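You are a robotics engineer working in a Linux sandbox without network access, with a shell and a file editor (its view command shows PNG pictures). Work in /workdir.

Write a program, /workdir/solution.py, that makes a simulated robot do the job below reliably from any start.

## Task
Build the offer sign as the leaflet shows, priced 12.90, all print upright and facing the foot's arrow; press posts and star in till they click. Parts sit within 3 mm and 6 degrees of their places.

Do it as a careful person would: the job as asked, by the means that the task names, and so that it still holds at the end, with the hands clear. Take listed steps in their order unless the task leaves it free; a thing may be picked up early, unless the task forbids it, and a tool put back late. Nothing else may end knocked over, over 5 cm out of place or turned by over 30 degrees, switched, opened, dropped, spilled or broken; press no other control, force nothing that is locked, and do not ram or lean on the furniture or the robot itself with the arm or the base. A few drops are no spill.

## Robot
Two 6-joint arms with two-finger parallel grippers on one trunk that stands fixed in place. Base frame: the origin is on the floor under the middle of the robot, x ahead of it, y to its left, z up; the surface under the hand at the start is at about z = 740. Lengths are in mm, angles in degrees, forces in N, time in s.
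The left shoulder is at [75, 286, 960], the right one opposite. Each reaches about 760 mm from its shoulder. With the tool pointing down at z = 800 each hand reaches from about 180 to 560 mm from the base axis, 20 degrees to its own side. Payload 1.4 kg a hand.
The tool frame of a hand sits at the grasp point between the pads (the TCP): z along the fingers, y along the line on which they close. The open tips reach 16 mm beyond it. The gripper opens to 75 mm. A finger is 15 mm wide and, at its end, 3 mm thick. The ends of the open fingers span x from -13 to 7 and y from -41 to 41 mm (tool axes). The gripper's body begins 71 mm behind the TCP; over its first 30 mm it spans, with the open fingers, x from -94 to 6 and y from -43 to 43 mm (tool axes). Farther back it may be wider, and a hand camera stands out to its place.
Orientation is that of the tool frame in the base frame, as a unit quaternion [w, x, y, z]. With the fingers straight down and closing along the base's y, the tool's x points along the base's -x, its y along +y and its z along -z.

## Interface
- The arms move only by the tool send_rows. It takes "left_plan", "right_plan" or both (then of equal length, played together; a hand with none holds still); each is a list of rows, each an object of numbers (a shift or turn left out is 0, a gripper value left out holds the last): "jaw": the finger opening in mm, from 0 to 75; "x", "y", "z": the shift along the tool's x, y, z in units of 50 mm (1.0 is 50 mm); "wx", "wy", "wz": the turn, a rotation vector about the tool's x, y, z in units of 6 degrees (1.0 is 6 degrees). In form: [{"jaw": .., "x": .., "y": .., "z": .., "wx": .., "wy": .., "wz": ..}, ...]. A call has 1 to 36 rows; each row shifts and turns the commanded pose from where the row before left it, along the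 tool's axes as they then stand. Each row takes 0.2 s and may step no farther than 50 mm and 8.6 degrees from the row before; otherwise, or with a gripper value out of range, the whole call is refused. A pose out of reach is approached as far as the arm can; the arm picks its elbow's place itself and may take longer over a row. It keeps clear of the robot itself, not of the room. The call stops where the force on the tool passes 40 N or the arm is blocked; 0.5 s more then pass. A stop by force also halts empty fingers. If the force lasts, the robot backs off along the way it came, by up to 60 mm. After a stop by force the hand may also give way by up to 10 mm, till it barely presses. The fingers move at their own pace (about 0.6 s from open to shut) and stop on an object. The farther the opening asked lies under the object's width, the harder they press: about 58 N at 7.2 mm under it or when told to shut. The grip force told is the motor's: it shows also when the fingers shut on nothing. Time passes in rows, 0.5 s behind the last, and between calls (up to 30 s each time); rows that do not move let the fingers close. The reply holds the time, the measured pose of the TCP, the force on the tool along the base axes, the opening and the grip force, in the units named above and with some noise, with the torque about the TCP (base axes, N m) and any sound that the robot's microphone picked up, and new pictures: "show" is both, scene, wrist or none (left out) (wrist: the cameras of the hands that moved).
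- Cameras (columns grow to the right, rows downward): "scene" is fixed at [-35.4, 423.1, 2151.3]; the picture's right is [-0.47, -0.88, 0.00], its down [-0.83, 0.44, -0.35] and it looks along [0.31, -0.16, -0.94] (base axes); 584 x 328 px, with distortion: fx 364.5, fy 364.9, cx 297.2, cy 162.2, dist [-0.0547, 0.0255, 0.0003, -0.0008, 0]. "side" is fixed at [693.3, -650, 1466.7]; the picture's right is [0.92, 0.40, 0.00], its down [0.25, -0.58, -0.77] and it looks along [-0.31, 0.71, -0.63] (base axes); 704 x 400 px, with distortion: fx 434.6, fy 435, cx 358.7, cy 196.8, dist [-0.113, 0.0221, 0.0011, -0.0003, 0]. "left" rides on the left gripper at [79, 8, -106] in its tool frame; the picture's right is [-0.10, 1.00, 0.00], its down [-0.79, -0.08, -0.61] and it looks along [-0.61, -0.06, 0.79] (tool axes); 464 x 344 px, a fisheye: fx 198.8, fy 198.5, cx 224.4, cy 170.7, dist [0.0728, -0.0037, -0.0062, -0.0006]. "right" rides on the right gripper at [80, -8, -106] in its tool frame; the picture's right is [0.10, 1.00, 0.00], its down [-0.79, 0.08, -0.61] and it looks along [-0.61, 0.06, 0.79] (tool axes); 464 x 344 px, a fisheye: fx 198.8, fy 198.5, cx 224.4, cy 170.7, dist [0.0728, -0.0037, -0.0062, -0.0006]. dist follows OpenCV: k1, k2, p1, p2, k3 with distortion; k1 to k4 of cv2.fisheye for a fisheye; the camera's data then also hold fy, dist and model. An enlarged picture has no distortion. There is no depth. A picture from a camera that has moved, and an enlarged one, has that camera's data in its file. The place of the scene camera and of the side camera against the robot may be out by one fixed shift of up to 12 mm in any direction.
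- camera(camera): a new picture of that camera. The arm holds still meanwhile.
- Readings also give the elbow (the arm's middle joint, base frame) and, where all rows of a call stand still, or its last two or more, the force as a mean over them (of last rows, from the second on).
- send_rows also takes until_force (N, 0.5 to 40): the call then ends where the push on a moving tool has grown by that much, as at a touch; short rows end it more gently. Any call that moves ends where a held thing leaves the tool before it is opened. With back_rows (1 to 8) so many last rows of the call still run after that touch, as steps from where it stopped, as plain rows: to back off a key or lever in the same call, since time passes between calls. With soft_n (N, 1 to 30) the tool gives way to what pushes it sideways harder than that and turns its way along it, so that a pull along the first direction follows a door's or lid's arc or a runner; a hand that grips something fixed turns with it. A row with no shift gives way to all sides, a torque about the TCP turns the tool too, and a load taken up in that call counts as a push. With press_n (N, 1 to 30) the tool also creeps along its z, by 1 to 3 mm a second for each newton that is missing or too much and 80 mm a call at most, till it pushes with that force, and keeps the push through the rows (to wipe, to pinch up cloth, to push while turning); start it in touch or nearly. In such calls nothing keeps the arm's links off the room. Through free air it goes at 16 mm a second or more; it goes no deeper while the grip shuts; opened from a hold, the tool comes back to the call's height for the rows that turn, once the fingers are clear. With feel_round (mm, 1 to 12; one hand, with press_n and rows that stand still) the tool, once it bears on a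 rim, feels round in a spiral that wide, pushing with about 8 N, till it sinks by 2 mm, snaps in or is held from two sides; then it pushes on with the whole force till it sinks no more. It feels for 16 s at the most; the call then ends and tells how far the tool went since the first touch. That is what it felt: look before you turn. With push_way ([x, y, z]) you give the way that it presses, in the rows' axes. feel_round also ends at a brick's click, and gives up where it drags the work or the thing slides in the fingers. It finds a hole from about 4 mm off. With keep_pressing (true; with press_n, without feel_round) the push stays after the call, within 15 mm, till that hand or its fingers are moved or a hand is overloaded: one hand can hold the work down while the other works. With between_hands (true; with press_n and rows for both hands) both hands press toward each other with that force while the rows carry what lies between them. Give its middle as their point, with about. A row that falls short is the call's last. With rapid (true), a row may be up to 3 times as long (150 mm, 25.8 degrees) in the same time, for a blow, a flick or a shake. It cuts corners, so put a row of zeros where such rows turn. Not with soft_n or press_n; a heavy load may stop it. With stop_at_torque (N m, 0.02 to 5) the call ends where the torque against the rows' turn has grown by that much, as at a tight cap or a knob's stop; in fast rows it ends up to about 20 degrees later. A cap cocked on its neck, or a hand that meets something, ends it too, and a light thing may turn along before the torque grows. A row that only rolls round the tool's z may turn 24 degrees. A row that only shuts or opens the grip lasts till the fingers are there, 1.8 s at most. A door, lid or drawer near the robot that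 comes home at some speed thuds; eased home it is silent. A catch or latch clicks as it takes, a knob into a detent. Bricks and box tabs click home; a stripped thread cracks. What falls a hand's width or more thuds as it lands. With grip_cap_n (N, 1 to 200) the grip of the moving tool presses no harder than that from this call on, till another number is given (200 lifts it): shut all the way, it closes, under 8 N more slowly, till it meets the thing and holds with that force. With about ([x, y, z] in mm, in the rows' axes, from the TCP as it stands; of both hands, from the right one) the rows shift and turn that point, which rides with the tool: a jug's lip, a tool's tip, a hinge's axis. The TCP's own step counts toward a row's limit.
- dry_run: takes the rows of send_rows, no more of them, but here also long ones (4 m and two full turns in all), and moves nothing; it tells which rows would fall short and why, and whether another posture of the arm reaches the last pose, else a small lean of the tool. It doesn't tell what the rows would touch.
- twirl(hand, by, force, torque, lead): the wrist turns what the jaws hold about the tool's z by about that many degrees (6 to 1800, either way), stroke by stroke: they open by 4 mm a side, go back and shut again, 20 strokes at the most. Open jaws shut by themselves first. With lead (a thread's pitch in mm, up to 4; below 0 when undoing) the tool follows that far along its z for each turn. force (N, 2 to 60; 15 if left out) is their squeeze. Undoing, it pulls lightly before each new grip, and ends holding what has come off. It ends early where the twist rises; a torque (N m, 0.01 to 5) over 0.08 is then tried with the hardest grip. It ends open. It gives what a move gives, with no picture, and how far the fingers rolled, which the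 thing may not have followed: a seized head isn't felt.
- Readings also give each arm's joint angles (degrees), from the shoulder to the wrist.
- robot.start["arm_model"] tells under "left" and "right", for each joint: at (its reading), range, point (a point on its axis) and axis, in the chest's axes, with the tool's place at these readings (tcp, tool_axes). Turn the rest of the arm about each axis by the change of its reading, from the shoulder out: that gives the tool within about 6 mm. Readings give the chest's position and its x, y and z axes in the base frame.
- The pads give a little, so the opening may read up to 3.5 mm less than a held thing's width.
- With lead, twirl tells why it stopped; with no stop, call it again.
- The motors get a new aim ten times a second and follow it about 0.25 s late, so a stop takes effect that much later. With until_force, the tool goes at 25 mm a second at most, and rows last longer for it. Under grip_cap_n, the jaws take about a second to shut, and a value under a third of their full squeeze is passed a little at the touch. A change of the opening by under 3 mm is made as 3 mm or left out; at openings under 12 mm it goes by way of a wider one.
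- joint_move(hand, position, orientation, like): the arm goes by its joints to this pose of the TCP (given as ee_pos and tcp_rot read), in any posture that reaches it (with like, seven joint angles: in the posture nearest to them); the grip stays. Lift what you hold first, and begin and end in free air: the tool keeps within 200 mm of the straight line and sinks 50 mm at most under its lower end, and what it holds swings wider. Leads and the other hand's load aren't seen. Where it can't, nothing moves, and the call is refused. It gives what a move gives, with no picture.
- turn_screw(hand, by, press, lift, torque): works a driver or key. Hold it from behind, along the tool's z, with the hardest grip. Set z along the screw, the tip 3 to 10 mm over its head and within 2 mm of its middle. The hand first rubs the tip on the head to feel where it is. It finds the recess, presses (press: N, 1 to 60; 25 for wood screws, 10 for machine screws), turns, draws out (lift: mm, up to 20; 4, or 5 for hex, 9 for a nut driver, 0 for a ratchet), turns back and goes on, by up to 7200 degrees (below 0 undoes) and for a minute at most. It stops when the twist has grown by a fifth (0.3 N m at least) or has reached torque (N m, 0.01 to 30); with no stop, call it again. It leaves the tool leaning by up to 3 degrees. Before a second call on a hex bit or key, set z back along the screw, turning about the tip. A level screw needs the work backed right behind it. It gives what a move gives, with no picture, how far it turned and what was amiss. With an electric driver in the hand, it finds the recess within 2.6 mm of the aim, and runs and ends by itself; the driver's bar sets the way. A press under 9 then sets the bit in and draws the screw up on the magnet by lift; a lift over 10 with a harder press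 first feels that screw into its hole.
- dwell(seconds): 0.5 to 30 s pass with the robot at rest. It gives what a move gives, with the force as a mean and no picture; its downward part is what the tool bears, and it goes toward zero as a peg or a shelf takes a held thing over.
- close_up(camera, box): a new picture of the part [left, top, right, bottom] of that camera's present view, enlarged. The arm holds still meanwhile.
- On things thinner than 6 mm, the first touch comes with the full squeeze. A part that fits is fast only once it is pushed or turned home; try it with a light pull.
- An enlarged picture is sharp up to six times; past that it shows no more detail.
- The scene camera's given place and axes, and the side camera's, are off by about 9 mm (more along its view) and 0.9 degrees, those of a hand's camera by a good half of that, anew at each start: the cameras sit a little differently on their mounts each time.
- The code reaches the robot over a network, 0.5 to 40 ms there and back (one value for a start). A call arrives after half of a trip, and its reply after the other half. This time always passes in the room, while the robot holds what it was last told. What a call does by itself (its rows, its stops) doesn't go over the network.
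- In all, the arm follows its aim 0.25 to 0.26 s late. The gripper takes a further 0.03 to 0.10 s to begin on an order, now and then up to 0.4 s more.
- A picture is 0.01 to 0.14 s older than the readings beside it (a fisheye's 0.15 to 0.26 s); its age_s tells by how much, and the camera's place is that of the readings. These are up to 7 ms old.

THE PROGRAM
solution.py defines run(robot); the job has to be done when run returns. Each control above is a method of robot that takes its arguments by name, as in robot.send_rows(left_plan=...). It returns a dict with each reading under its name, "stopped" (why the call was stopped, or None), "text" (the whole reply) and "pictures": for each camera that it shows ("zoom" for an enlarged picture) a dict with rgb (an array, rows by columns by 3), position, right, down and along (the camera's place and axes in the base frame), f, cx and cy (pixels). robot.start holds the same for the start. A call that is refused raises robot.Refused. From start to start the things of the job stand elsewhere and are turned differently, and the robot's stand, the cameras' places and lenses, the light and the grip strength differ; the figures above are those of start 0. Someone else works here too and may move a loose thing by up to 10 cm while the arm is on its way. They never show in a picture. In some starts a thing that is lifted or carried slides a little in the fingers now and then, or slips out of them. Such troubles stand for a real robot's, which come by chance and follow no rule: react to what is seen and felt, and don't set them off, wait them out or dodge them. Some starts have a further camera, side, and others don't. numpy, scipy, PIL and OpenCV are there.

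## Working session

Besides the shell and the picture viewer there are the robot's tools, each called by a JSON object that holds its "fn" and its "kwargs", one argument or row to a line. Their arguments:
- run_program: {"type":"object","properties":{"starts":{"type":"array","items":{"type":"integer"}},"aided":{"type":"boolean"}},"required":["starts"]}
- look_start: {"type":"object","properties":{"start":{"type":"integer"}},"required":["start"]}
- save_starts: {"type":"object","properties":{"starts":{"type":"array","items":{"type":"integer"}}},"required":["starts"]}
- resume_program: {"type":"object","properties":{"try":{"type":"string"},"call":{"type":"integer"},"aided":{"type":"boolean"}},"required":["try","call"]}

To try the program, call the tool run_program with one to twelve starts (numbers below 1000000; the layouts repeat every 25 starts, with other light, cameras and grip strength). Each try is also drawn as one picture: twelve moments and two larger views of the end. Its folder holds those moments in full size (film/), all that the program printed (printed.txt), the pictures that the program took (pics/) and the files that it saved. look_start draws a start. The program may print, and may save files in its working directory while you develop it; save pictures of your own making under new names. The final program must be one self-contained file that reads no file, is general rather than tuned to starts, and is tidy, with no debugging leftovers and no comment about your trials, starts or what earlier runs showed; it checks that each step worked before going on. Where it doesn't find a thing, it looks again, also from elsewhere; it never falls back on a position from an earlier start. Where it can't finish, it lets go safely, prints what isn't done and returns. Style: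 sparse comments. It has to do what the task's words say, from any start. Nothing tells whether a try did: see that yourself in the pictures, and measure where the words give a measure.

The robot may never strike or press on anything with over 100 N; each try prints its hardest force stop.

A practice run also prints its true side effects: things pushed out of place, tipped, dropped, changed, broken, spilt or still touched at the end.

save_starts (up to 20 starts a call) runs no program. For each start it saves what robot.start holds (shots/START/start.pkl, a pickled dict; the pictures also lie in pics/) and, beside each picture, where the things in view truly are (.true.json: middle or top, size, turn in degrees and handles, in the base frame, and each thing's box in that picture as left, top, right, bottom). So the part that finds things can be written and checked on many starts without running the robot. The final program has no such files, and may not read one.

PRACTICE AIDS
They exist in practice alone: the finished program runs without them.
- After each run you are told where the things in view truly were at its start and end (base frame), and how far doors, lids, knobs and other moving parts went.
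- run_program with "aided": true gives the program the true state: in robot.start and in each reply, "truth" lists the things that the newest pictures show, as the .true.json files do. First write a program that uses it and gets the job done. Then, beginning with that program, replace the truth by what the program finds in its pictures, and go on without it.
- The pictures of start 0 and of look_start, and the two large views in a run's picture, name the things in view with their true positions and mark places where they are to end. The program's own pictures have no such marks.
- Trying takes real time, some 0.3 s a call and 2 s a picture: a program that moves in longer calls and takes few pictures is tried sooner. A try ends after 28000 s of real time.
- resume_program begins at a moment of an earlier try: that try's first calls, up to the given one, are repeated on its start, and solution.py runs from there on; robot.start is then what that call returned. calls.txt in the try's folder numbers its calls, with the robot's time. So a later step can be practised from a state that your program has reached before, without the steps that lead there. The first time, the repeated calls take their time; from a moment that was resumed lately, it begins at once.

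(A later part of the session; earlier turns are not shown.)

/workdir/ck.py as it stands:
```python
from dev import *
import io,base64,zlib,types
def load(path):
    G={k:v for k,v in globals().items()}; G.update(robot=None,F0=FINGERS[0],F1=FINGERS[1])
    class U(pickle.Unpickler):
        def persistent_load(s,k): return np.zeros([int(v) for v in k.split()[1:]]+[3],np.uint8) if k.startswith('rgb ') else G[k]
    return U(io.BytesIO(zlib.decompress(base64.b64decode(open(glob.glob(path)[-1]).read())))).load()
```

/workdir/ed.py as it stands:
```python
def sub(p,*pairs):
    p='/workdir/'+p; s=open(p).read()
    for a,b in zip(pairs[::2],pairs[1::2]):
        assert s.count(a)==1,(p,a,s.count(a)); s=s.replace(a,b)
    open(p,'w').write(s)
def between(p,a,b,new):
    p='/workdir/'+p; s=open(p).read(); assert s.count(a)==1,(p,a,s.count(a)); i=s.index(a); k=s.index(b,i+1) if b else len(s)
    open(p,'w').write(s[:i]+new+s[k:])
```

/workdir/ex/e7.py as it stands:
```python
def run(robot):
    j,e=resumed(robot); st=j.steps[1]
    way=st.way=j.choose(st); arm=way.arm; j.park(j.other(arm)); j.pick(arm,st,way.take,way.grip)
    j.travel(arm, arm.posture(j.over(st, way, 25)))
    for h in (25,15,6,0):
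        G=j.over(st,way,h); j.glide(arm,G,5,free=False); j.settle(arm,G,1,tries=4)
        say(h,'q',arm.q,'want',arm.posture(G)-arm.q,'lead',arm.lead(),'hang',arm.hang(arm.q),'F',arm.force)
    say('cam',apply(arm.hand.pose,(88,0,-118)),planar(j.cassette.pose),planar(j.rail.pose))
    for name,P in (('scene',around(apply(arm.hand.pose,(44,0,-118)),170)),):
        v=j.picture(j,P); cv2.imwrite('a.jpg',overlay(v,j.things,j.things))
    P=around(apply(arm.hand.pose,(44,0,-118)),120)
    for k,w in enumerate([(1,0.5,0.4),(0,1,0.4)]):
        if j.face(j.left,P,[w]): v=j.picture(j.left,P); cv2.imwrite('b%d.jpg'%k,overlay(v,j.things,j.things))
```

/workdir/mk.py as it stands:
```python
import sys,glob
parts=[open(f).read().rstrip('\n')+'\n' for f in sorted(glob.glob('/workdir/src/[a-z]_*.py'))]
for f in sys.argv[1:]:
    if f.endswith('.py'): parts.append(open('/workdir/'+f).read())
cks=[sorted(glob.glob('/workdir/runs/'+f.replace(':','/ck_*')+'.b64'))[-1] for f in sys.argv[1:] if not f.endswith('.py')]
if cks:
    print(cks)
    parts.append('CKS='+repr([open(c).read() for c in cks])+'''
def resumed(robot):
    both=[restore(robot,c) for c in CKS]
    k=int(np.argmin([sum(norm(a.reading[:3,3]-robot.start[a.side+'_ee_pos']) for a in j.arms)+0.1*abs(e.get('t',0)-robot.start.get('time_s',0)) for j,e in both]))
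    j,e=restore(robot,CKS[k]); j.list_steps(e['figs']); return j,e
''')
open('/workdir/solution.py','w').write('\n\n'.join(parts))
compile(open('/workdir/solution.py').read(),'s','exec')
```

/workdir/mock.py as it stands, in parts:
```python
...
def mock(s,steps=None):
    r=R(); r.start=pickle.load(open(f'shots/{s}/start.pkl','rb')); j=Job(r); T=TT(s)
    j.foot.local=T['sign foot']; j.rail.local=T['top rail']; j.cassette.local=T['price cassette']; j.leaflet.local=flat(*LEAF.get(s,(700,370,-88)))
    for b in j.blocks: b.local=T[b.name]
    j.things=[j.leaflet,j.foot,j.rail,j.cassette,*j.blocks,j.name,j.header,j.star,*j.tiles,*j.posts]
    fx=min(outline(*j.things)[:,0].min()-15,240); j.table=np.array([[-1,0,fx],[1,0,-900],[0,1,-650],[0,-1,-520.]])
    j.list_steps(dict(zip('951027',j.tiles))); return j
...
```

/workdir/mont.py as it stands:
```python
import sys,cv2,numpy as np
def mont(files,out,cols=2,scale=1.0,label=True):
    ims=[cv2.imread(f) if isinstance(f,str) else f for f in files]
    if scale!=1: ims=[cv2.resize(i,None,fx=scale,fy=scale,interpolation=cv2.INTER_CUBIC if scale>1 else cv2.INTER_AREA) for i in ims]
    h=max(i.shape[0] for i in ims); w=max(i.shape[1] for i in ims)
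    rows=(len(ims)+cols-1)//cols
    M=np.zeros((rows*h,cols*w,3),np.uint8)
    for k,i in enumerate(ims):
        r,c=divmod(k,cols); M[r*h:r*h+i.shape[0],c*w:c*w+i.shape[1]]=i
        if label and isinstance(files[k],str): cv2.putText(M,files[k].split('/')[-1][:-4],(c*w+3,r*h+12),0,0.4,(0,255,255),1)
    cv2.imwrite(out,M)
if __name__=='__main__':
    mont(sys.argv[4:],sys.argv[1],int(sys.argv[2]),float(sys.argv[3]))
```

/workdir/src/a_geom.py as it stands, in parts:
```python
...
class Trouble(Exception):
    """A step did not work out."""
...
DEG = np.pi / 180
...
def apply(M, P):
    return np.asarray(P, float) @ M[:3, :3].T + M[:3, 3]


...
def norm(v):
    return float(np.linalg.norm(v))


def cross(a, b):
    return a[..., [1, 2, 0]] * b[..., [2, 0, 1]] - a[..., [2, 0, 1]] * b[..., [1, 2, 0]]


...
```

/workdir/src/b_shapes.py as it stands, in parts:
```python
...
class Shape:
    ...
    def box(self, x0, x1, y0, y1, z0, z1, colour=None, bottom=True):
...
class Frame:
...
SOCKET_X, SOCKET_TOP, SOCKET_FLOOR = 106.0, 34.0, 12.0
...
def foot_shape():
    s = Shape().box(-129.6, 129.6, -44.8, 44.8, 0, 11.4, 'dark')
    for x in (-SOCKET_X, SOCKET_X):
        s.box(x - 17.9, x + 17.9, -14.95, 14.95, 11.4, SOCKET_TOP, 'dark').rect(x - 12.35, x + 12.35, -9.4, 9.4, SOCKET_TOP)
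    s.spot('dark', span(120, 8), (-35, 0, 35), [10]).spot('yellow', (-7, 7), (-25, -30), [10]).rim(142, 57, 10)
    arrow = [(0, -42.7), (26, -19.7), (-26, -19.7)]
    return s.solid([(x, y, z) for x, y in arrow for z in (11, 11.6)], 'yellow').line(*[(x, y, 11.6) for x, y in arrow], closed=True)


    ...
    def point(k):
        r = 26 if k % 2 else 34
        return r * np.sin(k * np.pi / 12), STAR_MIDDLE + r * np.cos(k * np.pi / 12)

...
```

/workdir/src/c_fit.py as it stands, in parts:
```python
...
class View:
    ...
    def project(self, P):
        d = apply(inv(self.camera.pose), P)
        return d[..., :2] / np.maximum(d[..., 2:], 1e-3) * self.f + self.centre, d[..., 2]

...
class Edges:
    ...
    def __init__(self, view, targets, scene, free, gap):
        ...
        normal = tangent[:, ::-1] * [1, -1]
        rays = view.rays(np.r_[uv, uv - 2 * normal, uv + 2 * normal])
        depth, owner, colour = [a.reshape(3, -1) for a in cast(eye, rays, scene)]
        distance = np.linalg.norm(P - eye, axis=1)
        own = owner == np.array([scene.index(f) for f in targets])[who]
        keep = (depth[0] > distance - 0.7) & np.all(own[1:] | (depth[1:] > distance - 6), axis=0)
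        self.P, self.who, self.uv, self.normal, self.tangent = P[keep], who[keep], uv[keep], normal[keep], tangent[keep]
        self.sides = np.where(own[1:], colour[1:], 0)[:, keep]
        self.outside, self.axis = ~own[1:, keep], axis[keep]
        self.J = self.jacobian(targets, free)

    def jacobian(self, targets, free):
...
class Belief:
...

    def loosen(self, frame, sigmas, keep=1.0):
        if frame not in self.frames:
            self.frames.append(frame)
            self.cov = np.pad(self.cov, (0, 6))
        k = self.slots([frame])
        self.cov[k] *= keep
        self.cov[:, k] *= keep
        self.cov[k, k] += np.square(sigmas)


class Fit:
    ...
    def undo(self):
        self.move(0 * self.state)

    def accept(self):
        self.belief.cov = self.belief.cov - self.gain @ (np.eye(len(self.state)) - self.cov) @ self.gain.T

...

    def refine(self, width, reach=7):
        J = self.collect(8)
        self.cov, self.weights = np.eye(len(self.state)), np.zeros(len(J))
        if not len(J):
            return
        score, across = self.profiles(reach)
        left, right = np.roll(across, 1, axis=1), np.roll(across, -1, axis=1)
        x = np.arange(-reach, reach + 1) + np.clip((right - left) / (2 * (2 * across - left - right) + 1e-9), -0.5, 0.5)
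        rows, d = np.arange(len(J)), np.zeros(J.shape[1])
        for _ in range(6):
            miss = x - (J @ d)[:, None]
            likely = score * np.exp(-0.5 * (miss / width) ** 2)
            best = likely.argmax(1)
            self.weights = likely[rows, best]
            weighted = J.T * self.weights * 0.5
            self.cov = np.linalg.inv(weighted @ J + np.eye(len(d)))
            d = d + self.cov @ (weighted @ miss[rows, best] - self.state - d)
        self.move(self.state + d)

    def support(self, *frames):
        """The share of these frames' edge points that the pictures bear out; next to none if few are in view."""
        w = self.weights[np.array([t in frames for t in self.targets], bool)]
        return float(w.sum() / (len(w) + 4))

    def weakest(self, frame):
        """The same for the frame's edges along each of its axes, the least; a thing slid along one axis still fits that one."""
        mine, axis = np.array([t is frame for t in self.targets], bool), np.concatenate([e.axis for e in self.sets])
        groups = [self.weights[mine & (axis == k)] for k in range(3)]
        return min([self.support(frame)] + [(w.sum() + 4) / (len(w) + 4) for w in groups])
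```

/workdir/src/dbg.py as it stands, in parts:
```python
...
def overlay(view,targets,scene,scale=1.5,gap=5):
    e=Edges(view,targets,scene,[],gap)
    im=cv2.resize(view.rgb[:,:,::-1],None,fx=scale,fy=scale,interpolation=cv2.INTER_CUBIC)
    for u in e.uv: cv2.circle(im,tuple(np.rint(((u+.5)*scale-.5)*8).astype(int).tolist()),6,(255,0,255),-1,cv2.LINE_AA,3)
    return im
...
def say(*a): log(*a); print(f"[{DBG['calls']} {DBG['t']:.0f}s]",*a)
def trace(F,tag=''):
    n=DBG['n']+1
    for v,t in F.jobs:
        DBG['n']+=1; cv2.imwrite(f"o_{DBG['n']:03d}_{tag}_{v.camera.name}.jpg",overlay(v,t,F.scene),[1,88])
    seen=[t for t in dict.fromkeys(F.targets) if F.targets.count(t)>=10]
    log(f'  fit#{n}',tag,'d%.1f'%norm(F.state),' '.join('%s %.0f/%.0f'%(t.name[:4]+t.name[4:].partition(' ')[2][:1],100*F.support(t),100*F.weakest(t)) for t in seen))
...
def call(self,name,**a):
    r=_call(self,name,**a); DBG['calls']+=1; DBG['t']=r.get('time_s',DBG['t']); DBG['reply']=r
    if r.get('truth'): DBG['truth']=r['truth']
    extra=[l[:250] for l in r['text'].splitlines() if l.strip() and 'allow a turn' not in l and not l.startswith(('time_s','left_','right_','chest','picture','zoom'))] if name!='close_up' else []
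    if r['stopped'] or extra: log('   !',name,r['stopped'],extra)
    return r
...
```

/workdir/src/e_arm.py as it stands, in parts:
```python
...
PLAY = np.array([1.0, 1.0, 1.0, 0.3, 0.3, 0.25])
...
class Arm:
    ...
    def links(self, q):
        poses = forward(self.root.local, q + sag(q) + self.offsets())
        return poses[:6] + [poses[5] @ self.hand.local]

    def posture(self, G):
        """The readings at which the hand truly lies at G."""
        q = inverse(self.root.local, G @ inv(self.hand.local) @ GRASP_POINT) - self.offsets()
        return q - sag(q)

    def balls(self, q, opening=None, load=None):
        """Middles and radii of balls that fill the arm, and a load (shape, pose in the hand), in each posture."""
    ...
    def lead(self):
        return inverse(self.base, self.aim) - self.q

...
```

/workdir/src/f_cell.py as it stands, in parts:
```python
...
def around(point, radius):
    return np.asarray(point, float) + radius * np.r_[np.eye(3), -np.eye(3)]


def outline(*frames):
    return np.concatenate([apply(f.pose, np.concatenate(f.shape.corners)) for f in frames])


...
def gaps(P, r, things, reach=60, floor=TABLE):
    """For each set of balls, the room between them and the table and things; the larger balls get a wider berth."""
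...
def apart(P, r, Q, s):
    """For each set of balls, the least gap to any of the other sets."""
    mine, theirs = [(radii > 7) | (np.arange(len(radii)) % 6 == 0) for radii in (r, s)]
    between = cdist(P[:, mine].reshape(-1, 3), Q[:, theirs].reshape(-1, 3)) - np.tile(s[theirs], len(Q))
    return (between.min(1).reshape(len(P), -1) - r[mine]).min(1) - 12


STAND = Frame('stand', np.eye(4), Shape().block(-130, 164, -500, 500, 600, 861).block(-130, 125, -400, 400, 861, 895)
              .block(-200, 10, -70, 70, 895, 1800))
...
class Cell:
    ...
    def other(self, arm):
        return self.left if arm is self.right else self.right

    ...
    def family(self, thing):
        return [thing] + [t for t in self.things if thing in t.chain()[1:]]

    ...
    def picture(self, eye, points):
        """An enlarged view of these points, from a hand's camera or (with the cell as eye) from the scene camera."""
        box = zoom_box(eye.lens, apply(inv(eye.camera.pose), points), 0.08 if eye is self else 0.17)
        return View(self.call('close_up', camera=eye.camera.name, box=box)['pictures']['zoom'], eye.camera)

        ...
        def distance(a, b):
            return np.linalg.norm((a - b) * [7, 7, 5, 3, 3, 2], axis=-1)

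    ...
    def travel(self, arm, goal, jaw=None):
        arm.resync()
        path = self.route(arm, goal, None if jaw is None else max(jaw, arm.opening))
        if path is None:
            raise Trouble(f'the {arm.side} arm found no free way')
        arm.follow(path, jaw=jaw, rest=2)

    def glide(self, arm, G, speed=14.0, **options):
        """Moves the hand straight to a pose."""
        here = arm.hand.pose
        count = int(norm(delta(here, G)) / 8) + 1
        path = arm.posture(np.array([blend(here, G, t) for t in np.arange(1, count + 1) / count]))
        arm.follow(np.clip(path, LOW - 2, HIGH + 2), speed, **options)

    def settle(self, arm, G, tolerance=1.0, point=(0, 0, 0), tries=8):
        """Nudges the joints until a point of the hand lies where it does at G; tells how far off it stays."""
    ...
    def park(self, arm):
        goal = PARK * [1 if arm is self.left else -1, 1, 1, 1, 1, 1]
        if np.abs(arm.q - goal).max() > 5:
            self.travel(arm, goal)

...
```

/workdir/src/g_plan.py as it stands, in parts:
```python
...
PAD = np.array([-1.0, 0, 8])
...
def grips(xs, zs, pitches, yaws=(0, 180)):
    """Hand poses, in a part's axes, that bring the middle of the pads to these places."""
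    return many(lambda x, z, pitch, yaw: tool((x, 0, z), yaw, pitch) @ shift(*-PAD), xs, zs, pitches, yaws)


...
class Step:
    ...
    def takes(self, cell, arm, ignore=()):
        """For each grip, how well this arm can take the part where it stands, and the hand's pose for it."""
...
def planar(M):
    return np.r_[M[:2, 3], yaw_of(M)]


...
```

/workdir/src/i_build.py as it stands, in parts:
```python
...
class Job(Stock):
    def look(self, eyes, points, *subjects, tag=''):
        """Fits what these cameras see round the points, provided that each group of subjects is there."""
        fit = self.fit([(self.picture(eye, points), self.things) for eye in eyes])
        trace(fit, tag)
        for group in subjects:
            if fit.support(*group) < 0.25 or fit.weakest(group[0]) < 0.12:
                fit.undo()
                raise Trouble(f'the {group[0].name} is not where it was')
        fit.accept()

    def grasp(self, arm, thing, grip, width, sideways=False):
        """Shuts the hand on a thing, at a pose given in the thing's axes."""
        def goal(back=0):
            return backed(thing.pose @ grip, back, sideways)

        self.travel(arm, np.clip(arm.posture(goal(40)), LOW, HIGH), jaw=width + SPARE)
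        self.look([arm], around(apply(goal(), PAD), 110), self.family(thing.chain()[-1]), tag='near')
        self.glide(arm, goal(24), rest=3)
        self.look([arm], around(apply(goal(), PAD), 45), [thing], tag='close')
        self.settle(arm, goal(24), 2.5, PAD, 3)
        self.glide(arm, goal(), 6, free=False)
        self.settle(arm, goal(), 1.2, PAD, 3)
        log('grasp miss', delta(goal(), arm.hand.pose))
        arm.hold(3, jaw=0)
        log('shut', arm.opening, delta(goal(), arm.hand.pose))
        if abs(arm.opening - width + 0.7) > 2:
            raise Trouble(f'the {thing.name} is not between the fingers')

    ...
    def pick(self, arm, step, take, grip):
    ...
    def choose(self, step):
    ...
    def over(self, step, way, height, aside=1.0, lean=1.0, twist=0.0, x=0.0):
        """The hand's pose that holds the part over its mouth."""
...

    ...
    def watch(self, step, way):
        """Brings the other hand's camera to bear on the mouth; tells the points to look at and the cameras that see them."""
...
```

View /workdir/v/m.png

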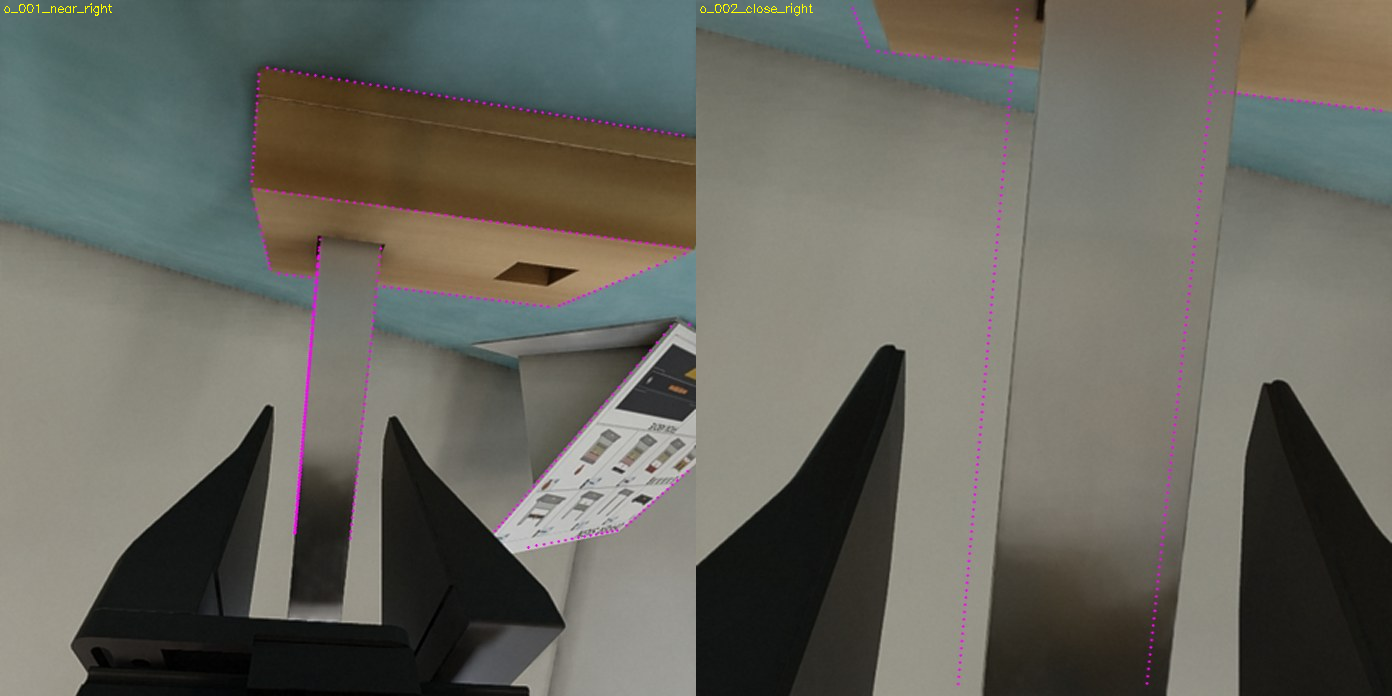

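```bash
cd /workdir && cat lay.py | head -20; cat > t9.py <<'E'
from mock import *
for s in (0,1,3,4,6,7,9,10,12):
    j=mock(s)
    for st in j.steps[:2]:
        out=[]
        for a in j.arms:
            w,t=st.takes(j,a,[j.foot])
            for k in np.argsort(-w)[:3]:
                if np.isfinite(w[k]):
                    g=st.kind.grips[k]; out.append('%s z%.0f y%.0f p%.0f m%.0f'%(a.side[0],apply(g,PAD)[2],np.degrees(np.arctan2(-g[0,1],g[1,1])),np.degrees(np.arccos(-g[2,2])),w[k]))
            if np.isfinite(w).any(): out.append('n%d d%.0f;'%(np.isfinite(w).sum(),norm((a.base-st.part.pose)[:2,3])))
        print(s,planar(st.part.pose).round(),' '.join(out))
E
python3 t9.py
```

```text
from dev import *
from dev import truth
def things():
    N=lambda n,sh,M=None,p=None:Frame(n,np.eye(4) if M is None else M,sh,p)
    pb,tb,sb=N('post block',POST_BLOCK),N('tile block',TILE_BLOCK),N('slat block',SLAT_BLOCK)
    return [[N('sign foot',FOOT)],[N('top rail',RAIL)],[N('price cassette',CASSETTE)],[pb]+[N('p',POST,shift(x,0,8),pb) for x in(-40,40)],
     [tb]+[N('t',TILE,shift(x,y,8),tb) for y in(-32,32) for x in(-70,0,70)],[sb,N('n',NAME,shift(0,0,8),sb),N('h',HEADER,shift(0,55,8),sb),N('s',STAR,shift(0,-55,8),sb)],[N('leaflet',LEAFLET)]]
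def TT(s):
    T=truth(s%25); a,b=T['sign post'][:2]; T['post block']=[dict(centre=(np.array(a['centre'])+b['centre'])/2,yaw=a['yaw'])]
    a,b=T['figure nine tile'][0],T['figure seven tile'][0]; T['tile block']=[dict(centre=(np.array(a['centre'])+b['centre'])/2,yaw=a['yaw'])]; T['slat block']=T['name slat']; T['leaflet']=[dict(centre=(0,0),yaw=0)]
    return {k:flat(*v[0]['centre'][:2],v[0]['yaw']) for k,v in T.items()}
if __name__=='__main__':
  for s in map(int,sys.argv[1:]):
    D=pickle.load(open(f'runs/015_start{s}/d.pkl','rb')); cam=Frame('c',campose(D['pics'][1]['pic'])); t=time.time()
    plan=Plan([View(p['pic'],cam) for p in D['pics'][1:4]],[]); T=TT(s); print('start',s)
    for fam in things():
        M=T[fam[0].name]; print('  %-14s'%fam[0].name,' | '.join('%.2f %4.0f %4.0f %4.0f'%(r,*(G[:2,3]-M[:2,3]),wrap(yaw_of(G)-yaw_of(M))) for r,G in plan.rated(fam)))
    print(time.time()-t)
0 [ 563. -258. -121.] l z95 y90 p75 m9 l z120 y90 p75 m8 l z70 y90 p75 m2 n4 d751; r z70 y90 p30 m12 r z70 y90 p45 m12 r z70 y90 p60 m12 n26 d504;
0 [ 521. -327. -121.] r z70 y180 p30 m12 r z70 y90 p30 m12 r z70 y180 p45 m12 n42 d462;
1 [ 751. -209. -127.] r z95 y90 p75 m11 r z120 y90 p75 m10 r z145 y90 p75 m7 n4 d697;
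1 [ 703. -272. -127.] r z70 y90 p60 m12 r z70 y180 p60 m12 r z95 y180 p75 m12 n17 d644;
3 [ 749. -235.  -99.] r z70 y90 p60 m12 r z120 y90 p75 m12 r z120 y90 p60 m12 n9 d692;
3 [ 737. -314.  -99.] r z70 y90 p60 m12 r z120 y90 p75 m12 r z95 y90 p75 m12 n10 d677;
4 [ 618. -244.  -57.] r z70 y90 p30 m12 r z70 y-0 p60 m12 r z70 y90 p45 m12 n29 d561;
4 [ 662. -312.  -57.] r z70 y90 p60 m12 r z70 y90 p45 m12 r z95 y90 p45 m12 n16 d602;
6 [ 693. -408. -129.] r z70 y90 p60 m12 r z70 y90 p45 m12 r z95 y90 p75 m12 n12 d642;
6 [ 643. -470. -129.] r z70 y90 p45 m12 r z95 y90 p45 m12 r z120 y90 p45 m12 n11 d607;
7 [569. -54. -71.] l z70 y-0 p60 m12 l z70 y-0 p45 m12 l z95 y-0 p45 m12 n19 d620; r z70 y90 p30 m12 r z70 y90 p45 m12 r z95 y90 p30 m12 n16 d566;
7 [ 596. -130.  -71.] r z70 y90 p30 m12 r z95 y90 p45 m12 r z95 y90 p30 m12 n15 d562;
9 [ 705. -137.  -58.] r z70 y90 p60 m12 r z120 y90 p75 m12 r z95 y90 p75 m12 n11 d666;
9 [ 748. -204.  -58.] r z70 y90 p60 m12 r z120 y90 p75 m12 r z95 y90 p75 m12 n9 d694;
10 [ 640. -258. -102.] r z70 y90 p30 m12 r z70 y90 p45 m12 r z70 y90 p60 m12 n17 d582;
10 [ 623. -336. -102.] r z70 y90 p30 m12 r z70 y90 p45 m12 r z70 y90 p60 m12 n20 d565;
12 [ 555. -362.  -64.] r z70 y90 p30 m12 r z70 y-0 p30 m12 r z70 y90 p45 m12 n38 d499;
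12 [ 590. -434.  -64.] r z70 y90 p30 m12 r z70 y90 p45 m12 r z70 y90 p60 m12 n25 d547;
```

```bash
cd /workdir && cat > p1.py <<'E'
from ed import *
sub('src/c_fit.py',
'''        self.outside, self.axis = ~own[1:, keep], axis[keep]
''','''        self.outside, self.axis = ~own[1:, keep], axis[keep]
        self.blur = np.clip(0.35 * view.f / distance[keep], 1, 2.2)  # close up, rounded edges show
''',
'''    def loosen(self, frame, sigmas, keep=1.0):
''','''    def loosen(self, frame, sigmas, keep=1.0, pivot=(0, 0, 0)):
''',
'''        self.cov[k, k] += np.square(sigmas)
''','''        modes = np.diag(np.array(sigmas, float))
        modes[:3, 3:] = cross(np.array(pivot, float), modes[3:, 3:] * DEG).T
        self.cov[np.ix_(k, k)] += modes @ modes.T
''',
'''    def refine(self, width, reach=7):''','''    def refine(self, width, reach=8):''',
'''        rows, d = np.arange(len(J)), np.zeros(J.shape[1])
''','''        rows, d, blur = np.arange(len(J)), np.zeros(J.shape[1]), np.concatenate([e.blur for e in self.sets])
''',
'''np.exp(-0.5 * (miss / width) ** 2)''','''np.exp(-0.5 * (miss / (width * blur[:, None])) ** 2)''',
'''J.T * self.weights * 0.5
''','''J.T * self.weights * 0.5 / blur ** 2
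''')
sub('src/b_shapes.py',"s.box(x - 17.9, x + 17.9, -14.95, 14.95, 11.4, SOCKET_TOP, 'dark')","s.box(x - 17.9, x + 17.9, -14.95, 14.95, 12, SOCKET_TOP, 'dark')")
between('src/i_build.py','    def look(self','    def grasp(','''    def look(self, eyes, points, *subjects, doubt=None, tag=''):
        """Fits what these cameras see round the points, provided that each group of subjects is there.

        doubt: how far the first subject may be off if it is not found at once, and about which point."""
        jobs = [(self.picture(eye, points), self.things) for eye in eyes]
        for tries in (500, 2500):
            fit = self.fit(jobs, tries)
            trace(fit, tag)
            lost = [group[0] for group in subjects if fit.support(*group) < 0.25 or fit.weakest(group[0]) < 0.12]
            if not lost:
                return fit.accept()
            fit.undo()
            for arm in eyes:
                self.belief.loosen(arm.hand, 2 * PLAY)
            if doubt:
                self.belief.loosen(subjects[0][0], doubt[0], pivot=doubt[1])
        raise Trouble(f'the {lost[0].name} is not where it was')

''')
E
python3 p1.py; python3 mk.py src/dbg.py ex/e7.py 030_start9:step1
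```

```text
['/workdir/runs/030_start9/ck_0131_step1.b64']
```

{"fn": "resume_program", "kwargs": {
  "try": "030_start9",
  "call": 131,
  "aided": true
}}

```text
start 9: the program ran to its end; ended at 301 s after 41 calls; force stops 0; side effects: sign post0 is still touched; picture: runs/032_start9/film.png
truly, at the start (base frame, mm): sign foot middle [540.0, 65.0, 757.0], turned 58.0 degrees; name slat middle [478.0, 427.0, 769.0], turned -65.0 degrees; header slat middle [528.0, 450.0, 769.0], turned -65.0 degrees; price cassette middle [304.0, 296.0, 778.0], turned -84.0 degrees; figure nine tile middle [400.0, -184.0, 780.0], turned -62.0 degrees; figure one tile middle [465.0, -308.0, 780.0], turned -62.0 degrees; figure zero tile middle [457.0, -154.0, 780.0], turned -62.0 degrees; figure two tile middle [490.0, -216.0, 780.0], turned -62.0 degrees; top rail middle [385.0, 120.0, 749.0], turned -91.0 degrees; sign post middle [748.0, -204.0, 846.0], turned -58.0 degrees; sign post middle [705.0, -137.0, 846.0], turned -58.0 degrees; sale star middle [428.0, 404.0, 788.0], turned -65.0 degrees; figure five tile middle [433.0, -246.0, 780.0], turned -62.0 degrees; tile block middle [461.0, -231.0, 751.0], turned -62.0 degrees; figure seven tile middle [522.0, -278.0, 780.0], turned -62.0 degrees; slat block middle [478.0, 427.0, 750.0], turned -65.0 degrees
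truly, at the end (base frame, mm): sign foot middle [360.0, 25.0, 757.0], turned 66.0 degrees; name slat middle [478.0, 427.0, 769.0], turned -65.0 degrees; header slat middle [528.0, 450.0, 769.0], turned -65.0 degrees; price cassette middle [304.0, 296.0, 778.0], turned -84.0 degrees; figure nine tile middle [400.0, -184.0, 780.0], turned -62.0 degrees; figure one tile middle [465.0, -308.0, 780.0], turned -62.0 degrees; figure zero tile middle [457.0, -154.0, 780.0], turned -62.0 degrees; figure two tile middle [490.0, -216.0, 780.0], turned -62.0 degrees; top rail middle [387.0, 321.0, 749.0], turned -61.0 degrees; sign post middle [392.0, 121.0, 871.0], turned -114.0 degrees; sign post middle [317.0, -72.0, 851.0], turned -114.0 degrees; sale star middle [428.0, 404.0, 788.0], turned -65.0 degrees; slat block middle [478.0, 427.0, 750.0], turned -65.0 degrees; tile block middle [461.0, -231.0, 751.0], turned -62.0 degrees; figure five tile middle [433.0, -246.0, 780.0], turned -62.0 degrees; leaflet middle [784.0, 310.0, 873.0], turned -86.0 degrees
[154 276s] 25 q [68.8 63.1 46.6 65.9 70.3 94.3] want [ 0.  -0.4  0.7 -0.7 -0.2 -0.3] lead [-0.1 -1.8  2.  -2.1  0.8 -1. ] hang [ 0.1 -0.5 -0.1  0.1  1.3  0.5] F [ 0.2  4.5 -1.9]
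[159 280s] 15 q [68.8 63.5 48.3 64.  70.2 94.5] want [-0.  -0.1  0.1 -0.4  0.  -0.4] lead [-0.1  0.8 -1.2  0.7  0.7  0.2] hang [ 0.1 -0.5 -0.1  0.1  1.3  0.5] F [ 0.2  5.7 -0.4]
[160 282s] 6 q [68.8 64.  49.2 62.  70.2 94.3] want [-0.  -0.1  0.2 -0.1 -0.  -0.3] lead [-0.2  0.3  0.4 -0.4  0.8 -0.1] hang [ 0.1 -0.5 -0.1  0.   1.3  0.5] F [-0.1 -2.1 -0.4]
[165 286s] 0 q [68.9 64.4 49.5 61.2 70.7 94.6] want [-0.2  0.1  0.4 -0.1 -0.7 -0.5] lead [-0.7  1.5  0.3  0.4 -1.1 -0. ] hang [ 0.1 -0.5 -0.1  0.   1.3  0.5] F [-2.3 -5.2  3.4]
[165 286s] cam [256.4 188.1 812.9] [296.9 296.8 -83.3] [378.7 322.1 -60.3]
```

```bash
cd /workdir && cat runs/032_start9/log.txt | head -4; ls runs/032_start9/*.jpg | tail -3; python3 mont.py v/m.png 3 0.75 runs/032_start9/a.jpg runs/032_start9/b*.jpg; cat > t9.py <<'E'
from ck import *
j,e,c=load('runs/030_start9/ck_*step1.b64')
q=np.array([68.8,64,49.2,62,70.2,94.3]); L=j.right.links(q)
for M in L: print(M[:3,3])
print(j.left.root.local[:3,3])
E
python3 t9.py
```

```text
[131 0s] == post right m24 x0 z70 yaw90 p60 r0 s0 [ 1. -1.]
[136 250s]   fit#1 near d4.0 leaf 49/49 postb 87/87 post 70/70
[138 252s]   fit#2 close d0.7 postb 56/36 post 0/0
[138 252s]   fit#3 close d1.6 postb 80/80 post 84/84
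runs/032_start9/o_002_close_right.jpg
runs/032_start9/o_003_close_right.jpg
runs/032_start9/o_004_held_right.jpg
[  66.65 -301.73  961.2 ]
[  74.03 -283.14  961.2 ]
[ 161.79  -61.97 1075.55]
[ 253.27  168.56 1029.59]
[254.15 170.76 955.63]
[254.15 170.76 955.63]
[384.04 126.89 849.97]
[ 50.37 302.1  962.41]
```

View /workdir/v/m.png

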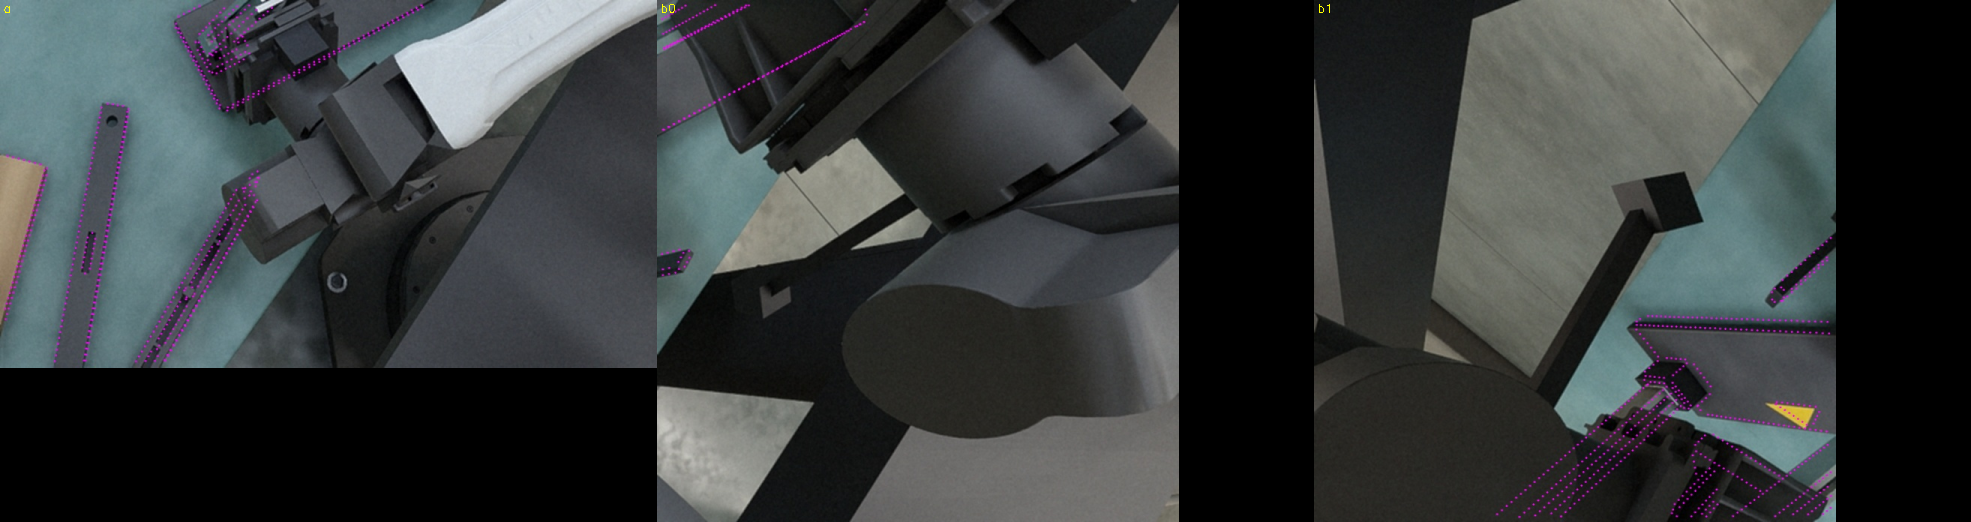

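```bash
cd /workdir && cat > ex/e7.py <<'E'
def run(robot):
    j,e=resumed(robot); st=j.steps[1]
    way=st.way=j.choose(st); arm=way.arm; j.park(j.other(arm)); j.pick(arm,st,way.take,way.grip)
    j.travel(arm, arm.posture(j.over(st, way, 25)))
    eyes,points=j.watch(st,way); o=j.left
    say('watcher',o.q,o.lead())
    j.look(eyes, np.r_[points, outline(st.part)], [st.part], j.family(j.foot), tag='hover')
    for h in (15,6):
        G=j.over(st,way,h); j.glide(arm,G,5,free=False); j.settle(arm,G,1,tries=4)
        say(h,'q',arm.q,'want',arm.posture(G)-arm.q,'lead',arm.lead(),'F',arm.force,'o',o.lead(),o.force,apart(*arm.balls(arm.q,load=arm.load()),*o.balls(o.q)))
    say('cam',apply(arm.hand.pose,(88,0,-118)))
    v=j.picture(j,around(apply(arm.hand.pose,(44,0,-118)),220)); im=overlay(v,j.things,j.things,2)
    for a in j.arms:
        P,r=a.balls(a.q); uv,z=v.project(P[0])
        for u,d,s in zip(uv,z,r):
            if s>16: cv2.circle(im,(int(2*u[0]),int(2*u[1])),int(2*s*v.f/d),(0,255,255),1)
    cv2.imwrite('a.jpg',im)
E
python3 mk.py src/dbg.py ex/e7.py 030_start9:step1
```

```text
['/workdir/runs/030_start9/ck_0131_step1.b64']
```

{"fn": "resume_program", "kwargs": {
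  "try": "030_start9",
  "call": 131,
  "aided": true
}}

```text
start 9: the program ran to its end; ended at 285 s after 30 calls; force stops 0; side effects: sign post0 is still touched; picture: runs/033_start9/film.png
truly, at the start (base frame, mm): sign foot middle [540.0, 65.0, 757.0], turned 58.0 degrees; name slat middle [478.0, 427.0, 769.0], turned -65.0 degrees; header slat middle [528.0, 450.0, 769.0], turned -65.0 degrees; price cassette middle [304.0, 296.0, 778.0], turned -84.0 degrees; figure nine tile middle [400.0, -184.0, 780.0], turned -62.0 degrees; figure one tile middle [465.0, -308.0, 780.0], turned -62.0 degrees; figure zero tile middle [457.0, -154.0, 780.0], turned -62.0 degrees; figure two tile middle [490.0, -216.0, 780.0], turned -62.0 degrees; top rail middle [385.0, 120.0, 749.0], turned -91.0 degrees; sign post middle [748.0, -204.0, 846.0], turned -58.0 degrees; sign post middle [705.0, -137.0, 846.0], turned -58.0 degrees; sale star middle [428.0, 404.0, 788.0], turned -65.0 degrees; figure five tile middle [433.0, -246.0, 780.0], turned -62.0 degrees; tile block middle [461.0, -231.0, 751.0], turned -62.0 degrees; figure seven tile middle [522.0, -278.0, 780.0], turned -62.0 degrees; slat block middle [478.0, 427.0, 750.0], turned -65.0 degrees
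truly, at the end (base frame, mm): sign foot middle [360.0, 25.0, 757.0], turned 66.0 degrees; name slat middle [478.0, 427.0, 769.0], turned -65.0 degrees; header slat middle [528.0, 450.0, 769.0], turned -65.0 degrees; price cassette middle [304.0, 296.0, 778.0], turned -84.0 degrees; figure nine tile middle [400.0, -184.0, 780.0], turned -62.0 degrees; figure one tile middle [465.0, -308.0, 780.0], turned -62.0 degrees; figure zero tile middle [457.0, -154.0, 780.0], turned -62.0 degrees; figure two tile middle [490.0, -216.0, 780.0], turned -62.0 degrees; top rail middle [387.0, 321.0, 749.0], turned -61.0 degrees; sign post middle [391.0, 121.0, 876.0], turned -114.0 degrees; sign post middle [317.0, -72.0, 851.0], turned -114.0 degrees; sale star middle [428.0, 404.0, 788.0], turned -65.0 degrees; slat block middle [478.0, 427.0, 750.0], turned -65.0 degrees; leaflet middle [784.0, 310.0, 873.0], turned -86.0 degrees; tile block middle [461.0, -231.0, 751.0], turned -62.0 degrees; figure five tile middle [433.0, -246.0, 780.0], turned -62.0 degrees
[150 277s] watcher [-0.4 32.5 89.3 41.  46.1 56.2] [-0.3  0.9 -0.8 -0.5  0.6  0.3]
[156 281s] 15 q [69.1 62.6 48.7 64.1 69.7 95.1] want [-0.1 -0.3  0.3 -0.2 -0.3 -0.3] lead [ 0.1 -0.2  0.3 -0.   0.6  0. ] F [ 0.1  3.5 -0.7] o [-0.2  0.9 -0.9 -0.2  0.7  0.5] [-4.1  0.   0.6] [72.8]
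[160 285s] 6 q [68.9 63.2 49.6 62.3 69.3 94.8] want [ 0.  -0.4  0.5 -0.3  0.1 -0.2] lead [-0.1 -0.7  0.2 -0.7  0.5 -0.3] F [-0.4  0.9  0. ] o [-0.1  0.9 -0.8 -0.3  0.7  0.4] [-2.6  0.1 -0.7] [72.3]
[160 285s] cam [254.8 186.4 818.4]
```

View /workdir/runs/033_start9/a.jpg

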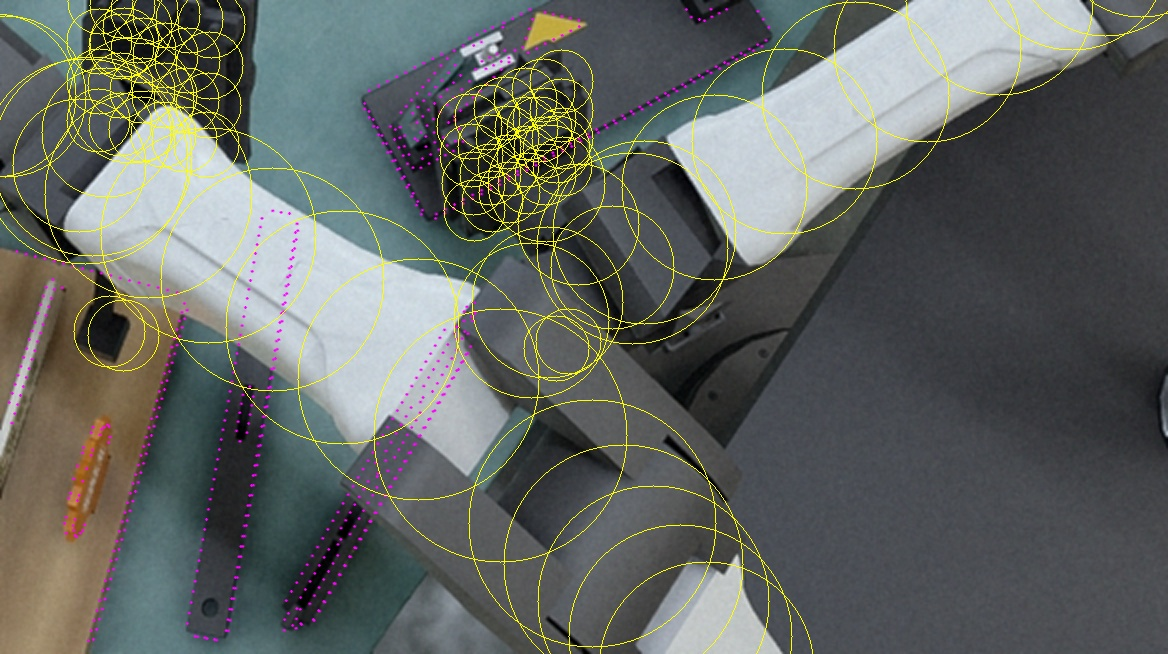

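```bash
cd /workdir && grep -E "in hand|hover 6" runs/030_start9/log.txt | sed -n '3,9p' | cut -c1-200; grep -E "in hand" runs/030_start*/log.txt | sed 's/  */ /g; s/runs.030_//; s/.log.txt//' | awk '{printf "%s ", $0; if(NR%2==0) print ""}' | cut -c1-220
```

```text
[110 200s] hover 6 miss 1.0 seen [-0.1 -0.8  1.2] at [-4.9 -5.4 -4.2] hand [-0.2  1.7 -1.5 -0.1  0.1  0.2]
[117 204s] hover 6 miss 0.6 seen [-0.2 -0.8  0.2] at [-4.2 -4.8 -6.8] hand [-0.2  1.7 -1.6 -0.1  0.1  0.1]
[148 260s] in hand [-0.1 -3.8  2.1  0.1  0.4 -0. ]
[163 283s] hover 6 miss 14.6 seen [-0.3  2.8  1.2] at [ -9.  -10.9 -21.3] hand [-0.  -4.2 -1.9  0.5  0.4  0.2]
[172 290s] hover 6 miss 13.5 seen [0.1 0.4 1.3] at [ -9.3 -10.9 -21.3] hand [ 0.  -4.4 -1.9  0.5  0.3  0.2]
[181 296s] hover 6 miss 13.6 seen [-0.1  0.4 -0.2] at [ -9.3 -12.1 -21.5] hand [ 0.1 -4.5 -1.8  0.5  0.3  0.2]
[196 310s] hover 6 miss 11.9 seen [ 1.  -0.3  2.2] at [ -6.8  -9.4 -20.2] hand [ 0.1 -4.8 -2.5  0.2  0.3  0.2]
start1:[57 112s] in hand [ 1. 0. 1.5 -0. -0.1 -0.2] start3:[86 169s] in hand [ 0.1 -0.5 1.2 -0. -0.1 0. ] 
start4:[56 112s] in hand [ 1.2 0.1 1. -0. -0.1 -0.1] start4:[145 271s] in hand [ 0.4 -0.2 -0.2 -0.1 -0.1 0.1] 
start5:[76 153s] in hand [ 0.8 0. 2.1 -0. -0.4 -0.1] start5:[123 239s] in hand [ 0.5 2. 2. 0.5 -0.2 0.2] 
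start6:[57 107s] in hand [-0.8 0. 1.3 -0. 0.1 0.1] start6:[144 258s] in hand [-0. -0.4 0.9 0.1 0. 0. ] 
start7:[58 110s] in hand [ 0.6 -0.1 0. 0. -0.2 -0.1] start7:[109 195s] in hand [-0.3 0.3 3.7 0.1 -1.3 -0.1] 
start8:[56 114s] in hand [-0.7 -0. 0.9 0. 0. -0.1] start8:[138 252s] in hand [-0. -2.2 0.6 -0.8 0. 0.2] 
start8:[185 323s] in hand [-1. -4.6 0.5 -1.4 0.5 -0. ] start8:[226 391s] in hand [0.1 0.1 2.5 0.1 0.6 0. ] 
start8:[266 457s] in hand [ 1.2 -0.2 -1.5 -0.3 0.6 -0.1] start8:[305 524s] in hand [-1.5 0.3 -0.1 0.1 -0.1 0.3] 
start8:[364 598s] in hand [-1.4 0.4 -1. 0.2 -0.6 0.3] start8:[406 663s] in hand [-2.4 0.3 -1.5 0.3 -1. 0.1] 
start8:[451 730s] in hand [-1.3 0.3 -1.4 0.2 -0.3 0.2] start8:[503 803s] in hand [ 0.1 -0.5 0.7 -0.6 -0.2 0. ] 
start8:[543 865s] in hand [ 0.1 -0. 1. 0. 0.5 -0. ] start8:[574 921s] in hand [ 0.1 -0.1 3.1 0.1 0.1 -0.5] 
start9:[55 110s] in hand [-0.9 0.1 1.5 -0. 0.3 0. ] start9:[95 178s] in hand [-0.1 0.4 -1.7 -0.1 0.1 -0.1] 
start9:[148 260s] in hand [-0.1 -3.8 2.1 0.1 0.4 -0. ] 
```

```bash
cd /workdir && cat > ex/e7.py <<'E'
def run(robot):
    j,e=resumed(robot)
    for a in j.arms: a.lost=True
    j.call('dwell',seconds=0.5)
    arm,o=j.right,j.left
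    say(arm.q,arm.force,o.q,o.force,apart(*arm.balls(arm.q),*o.balls(o.q)),'cam',apply(arm.hand.pose,(88,0,-118)))
    P,r=arm.balls(arm.q); say([(t.name,int(gaps(P,r,[t],floor=0)[0])) for t in j.things+[STAND] if gaps(P,r,[t],floor=0)[0]<50])
    v=j.picture(j,around(apply(arm.hand.pose,(44,0,-118)),220)); cv2.imwrite('a.jpg',overlay(v,j.things,j.things,1.6))
    v=j.picture(o,apply(o.camera.pose,[(-150,-150,100),(150,150,100)])); cv2.imwrite('b.jpg',overlay(v,j.things,j.things,1.3))
E
python3 mk.py src/dbg.py ex/e7.py 030_start9:step1
```

```text
['/workdir/runs/030_start9/ck_0131_step1.b64']
```

{"fn": "resume_program", "kwargs": {
  "try": "030_start9",
  "call": 170,
  "aided": true
}}

```text
start 9: the program ran to its end; ended at 293 s after 3 calls; force stops 0; side effects: sign post0 is still touched; picture: runs/034_start9/film.png
truly, at the start (base frame, mm): sign foot middle [540.0, 65.0, 757.0], turned 58.0 degrees; name slat middle [478.0, 427.0, 769.0], turned -65.0 degrees; header slat middle [528.0, 450.0, 769.0], turned -65.0 degrees; price cassette middle [304.0, 296.0, 778.0], turned -84.0 degrees; figure nine tile middle [400.0, -184.0, 780.0], turned -62.0 degrees; figure one tile middle [465.0, -308.0, 780.0], turned -62.0 degrees; figure zero tile middle [457.0, -154.0, 780.0], turned -62.0 degrees; figure two tile middle [490.0, -216.0, 780.0], turned -62.0 degrees; top rail middle [385.0, 120.0, 749.0], turned -91.0 degrees; sign post middle [748.0, -204.0, 846.0], turned -58.0 degrees; sign post middle [705.0, -137.0, 846.0], turned -58.0 degrees; sale star middle [428.0, 404.0, 788.0], turned -65.0 degrees; figure five tile middle [433.0, -246.0, 780.0], turned -62.0 degrees; tile block middle [461.0, -231.0, 751.0], turned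 -62.0 degrees; figure seven tile middle [522.0, -278.0, 780.0], turned -62.0 degrees; slat block middle [478.0, 427.0, 750.0], turned -65.0 degrees
truly, at the end (base frame, mm): sign foot middle [360.0, 25.0, 757.0], turned 66.0 degrees; name slat middle [478.0, 427.0, 769.0], turned -65.0 degrees; header slat middle [528.0, 450.0, 769.0], turned -65.0 degrees; price cassette middle [304.0, 296.0, 778.0], turned -84.0 degrees; figure nine tile middle [400.0, -184.0, 780.0], turned -62.0 degrees; figure one tile middle [465.0, -308.0, 780.0], turned -62.0 degrees; figure zero tile middle [457.0, -154.0, 780.0], turned -62.0 degrees; figure two tile middle [490.0, -216.0, 780.0], turned -62.0 degrees; top rail middle [387.0, 321.0, 749.0], turned -61.0 degrees; sign post middle [403.0, 111.0, 873.0], turned -115.0 degrees; sign post middle [317.0, -72.0, 851.0], turned -114.0 degrees; sale star middle [428.0, 404.0, 788.0], turned -65.0 degrees; slat block middle [478.0, 427.0, 750.0], turned -65.0 degrees; leaflet middle [784.0, 310.0, 873.0], turned -86.0 degrees; tile block middle [461.0, -231.0, 751.0], turned -62.0 degrees; figure five tile middle [433.0, -246.0, 780.0], turned -62.0 degrees
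[132 293s] [67.4 63.7 51.2 60.1 71.4 93.9] [-1.7  4.7  3.4] [-0.2 32.2 89.9 40.2 46.3 56.5] [-3.1 -0.4  0.7] [71.9] cam [268.9 178.7 808.7]
[132 293s] [('price cassette', 15)]
```

```bash
cd /workdir && python3 mont.py v/m.png 2 0.85 runs/034_start9/[ab].jpg
```

```text
(no output)
```

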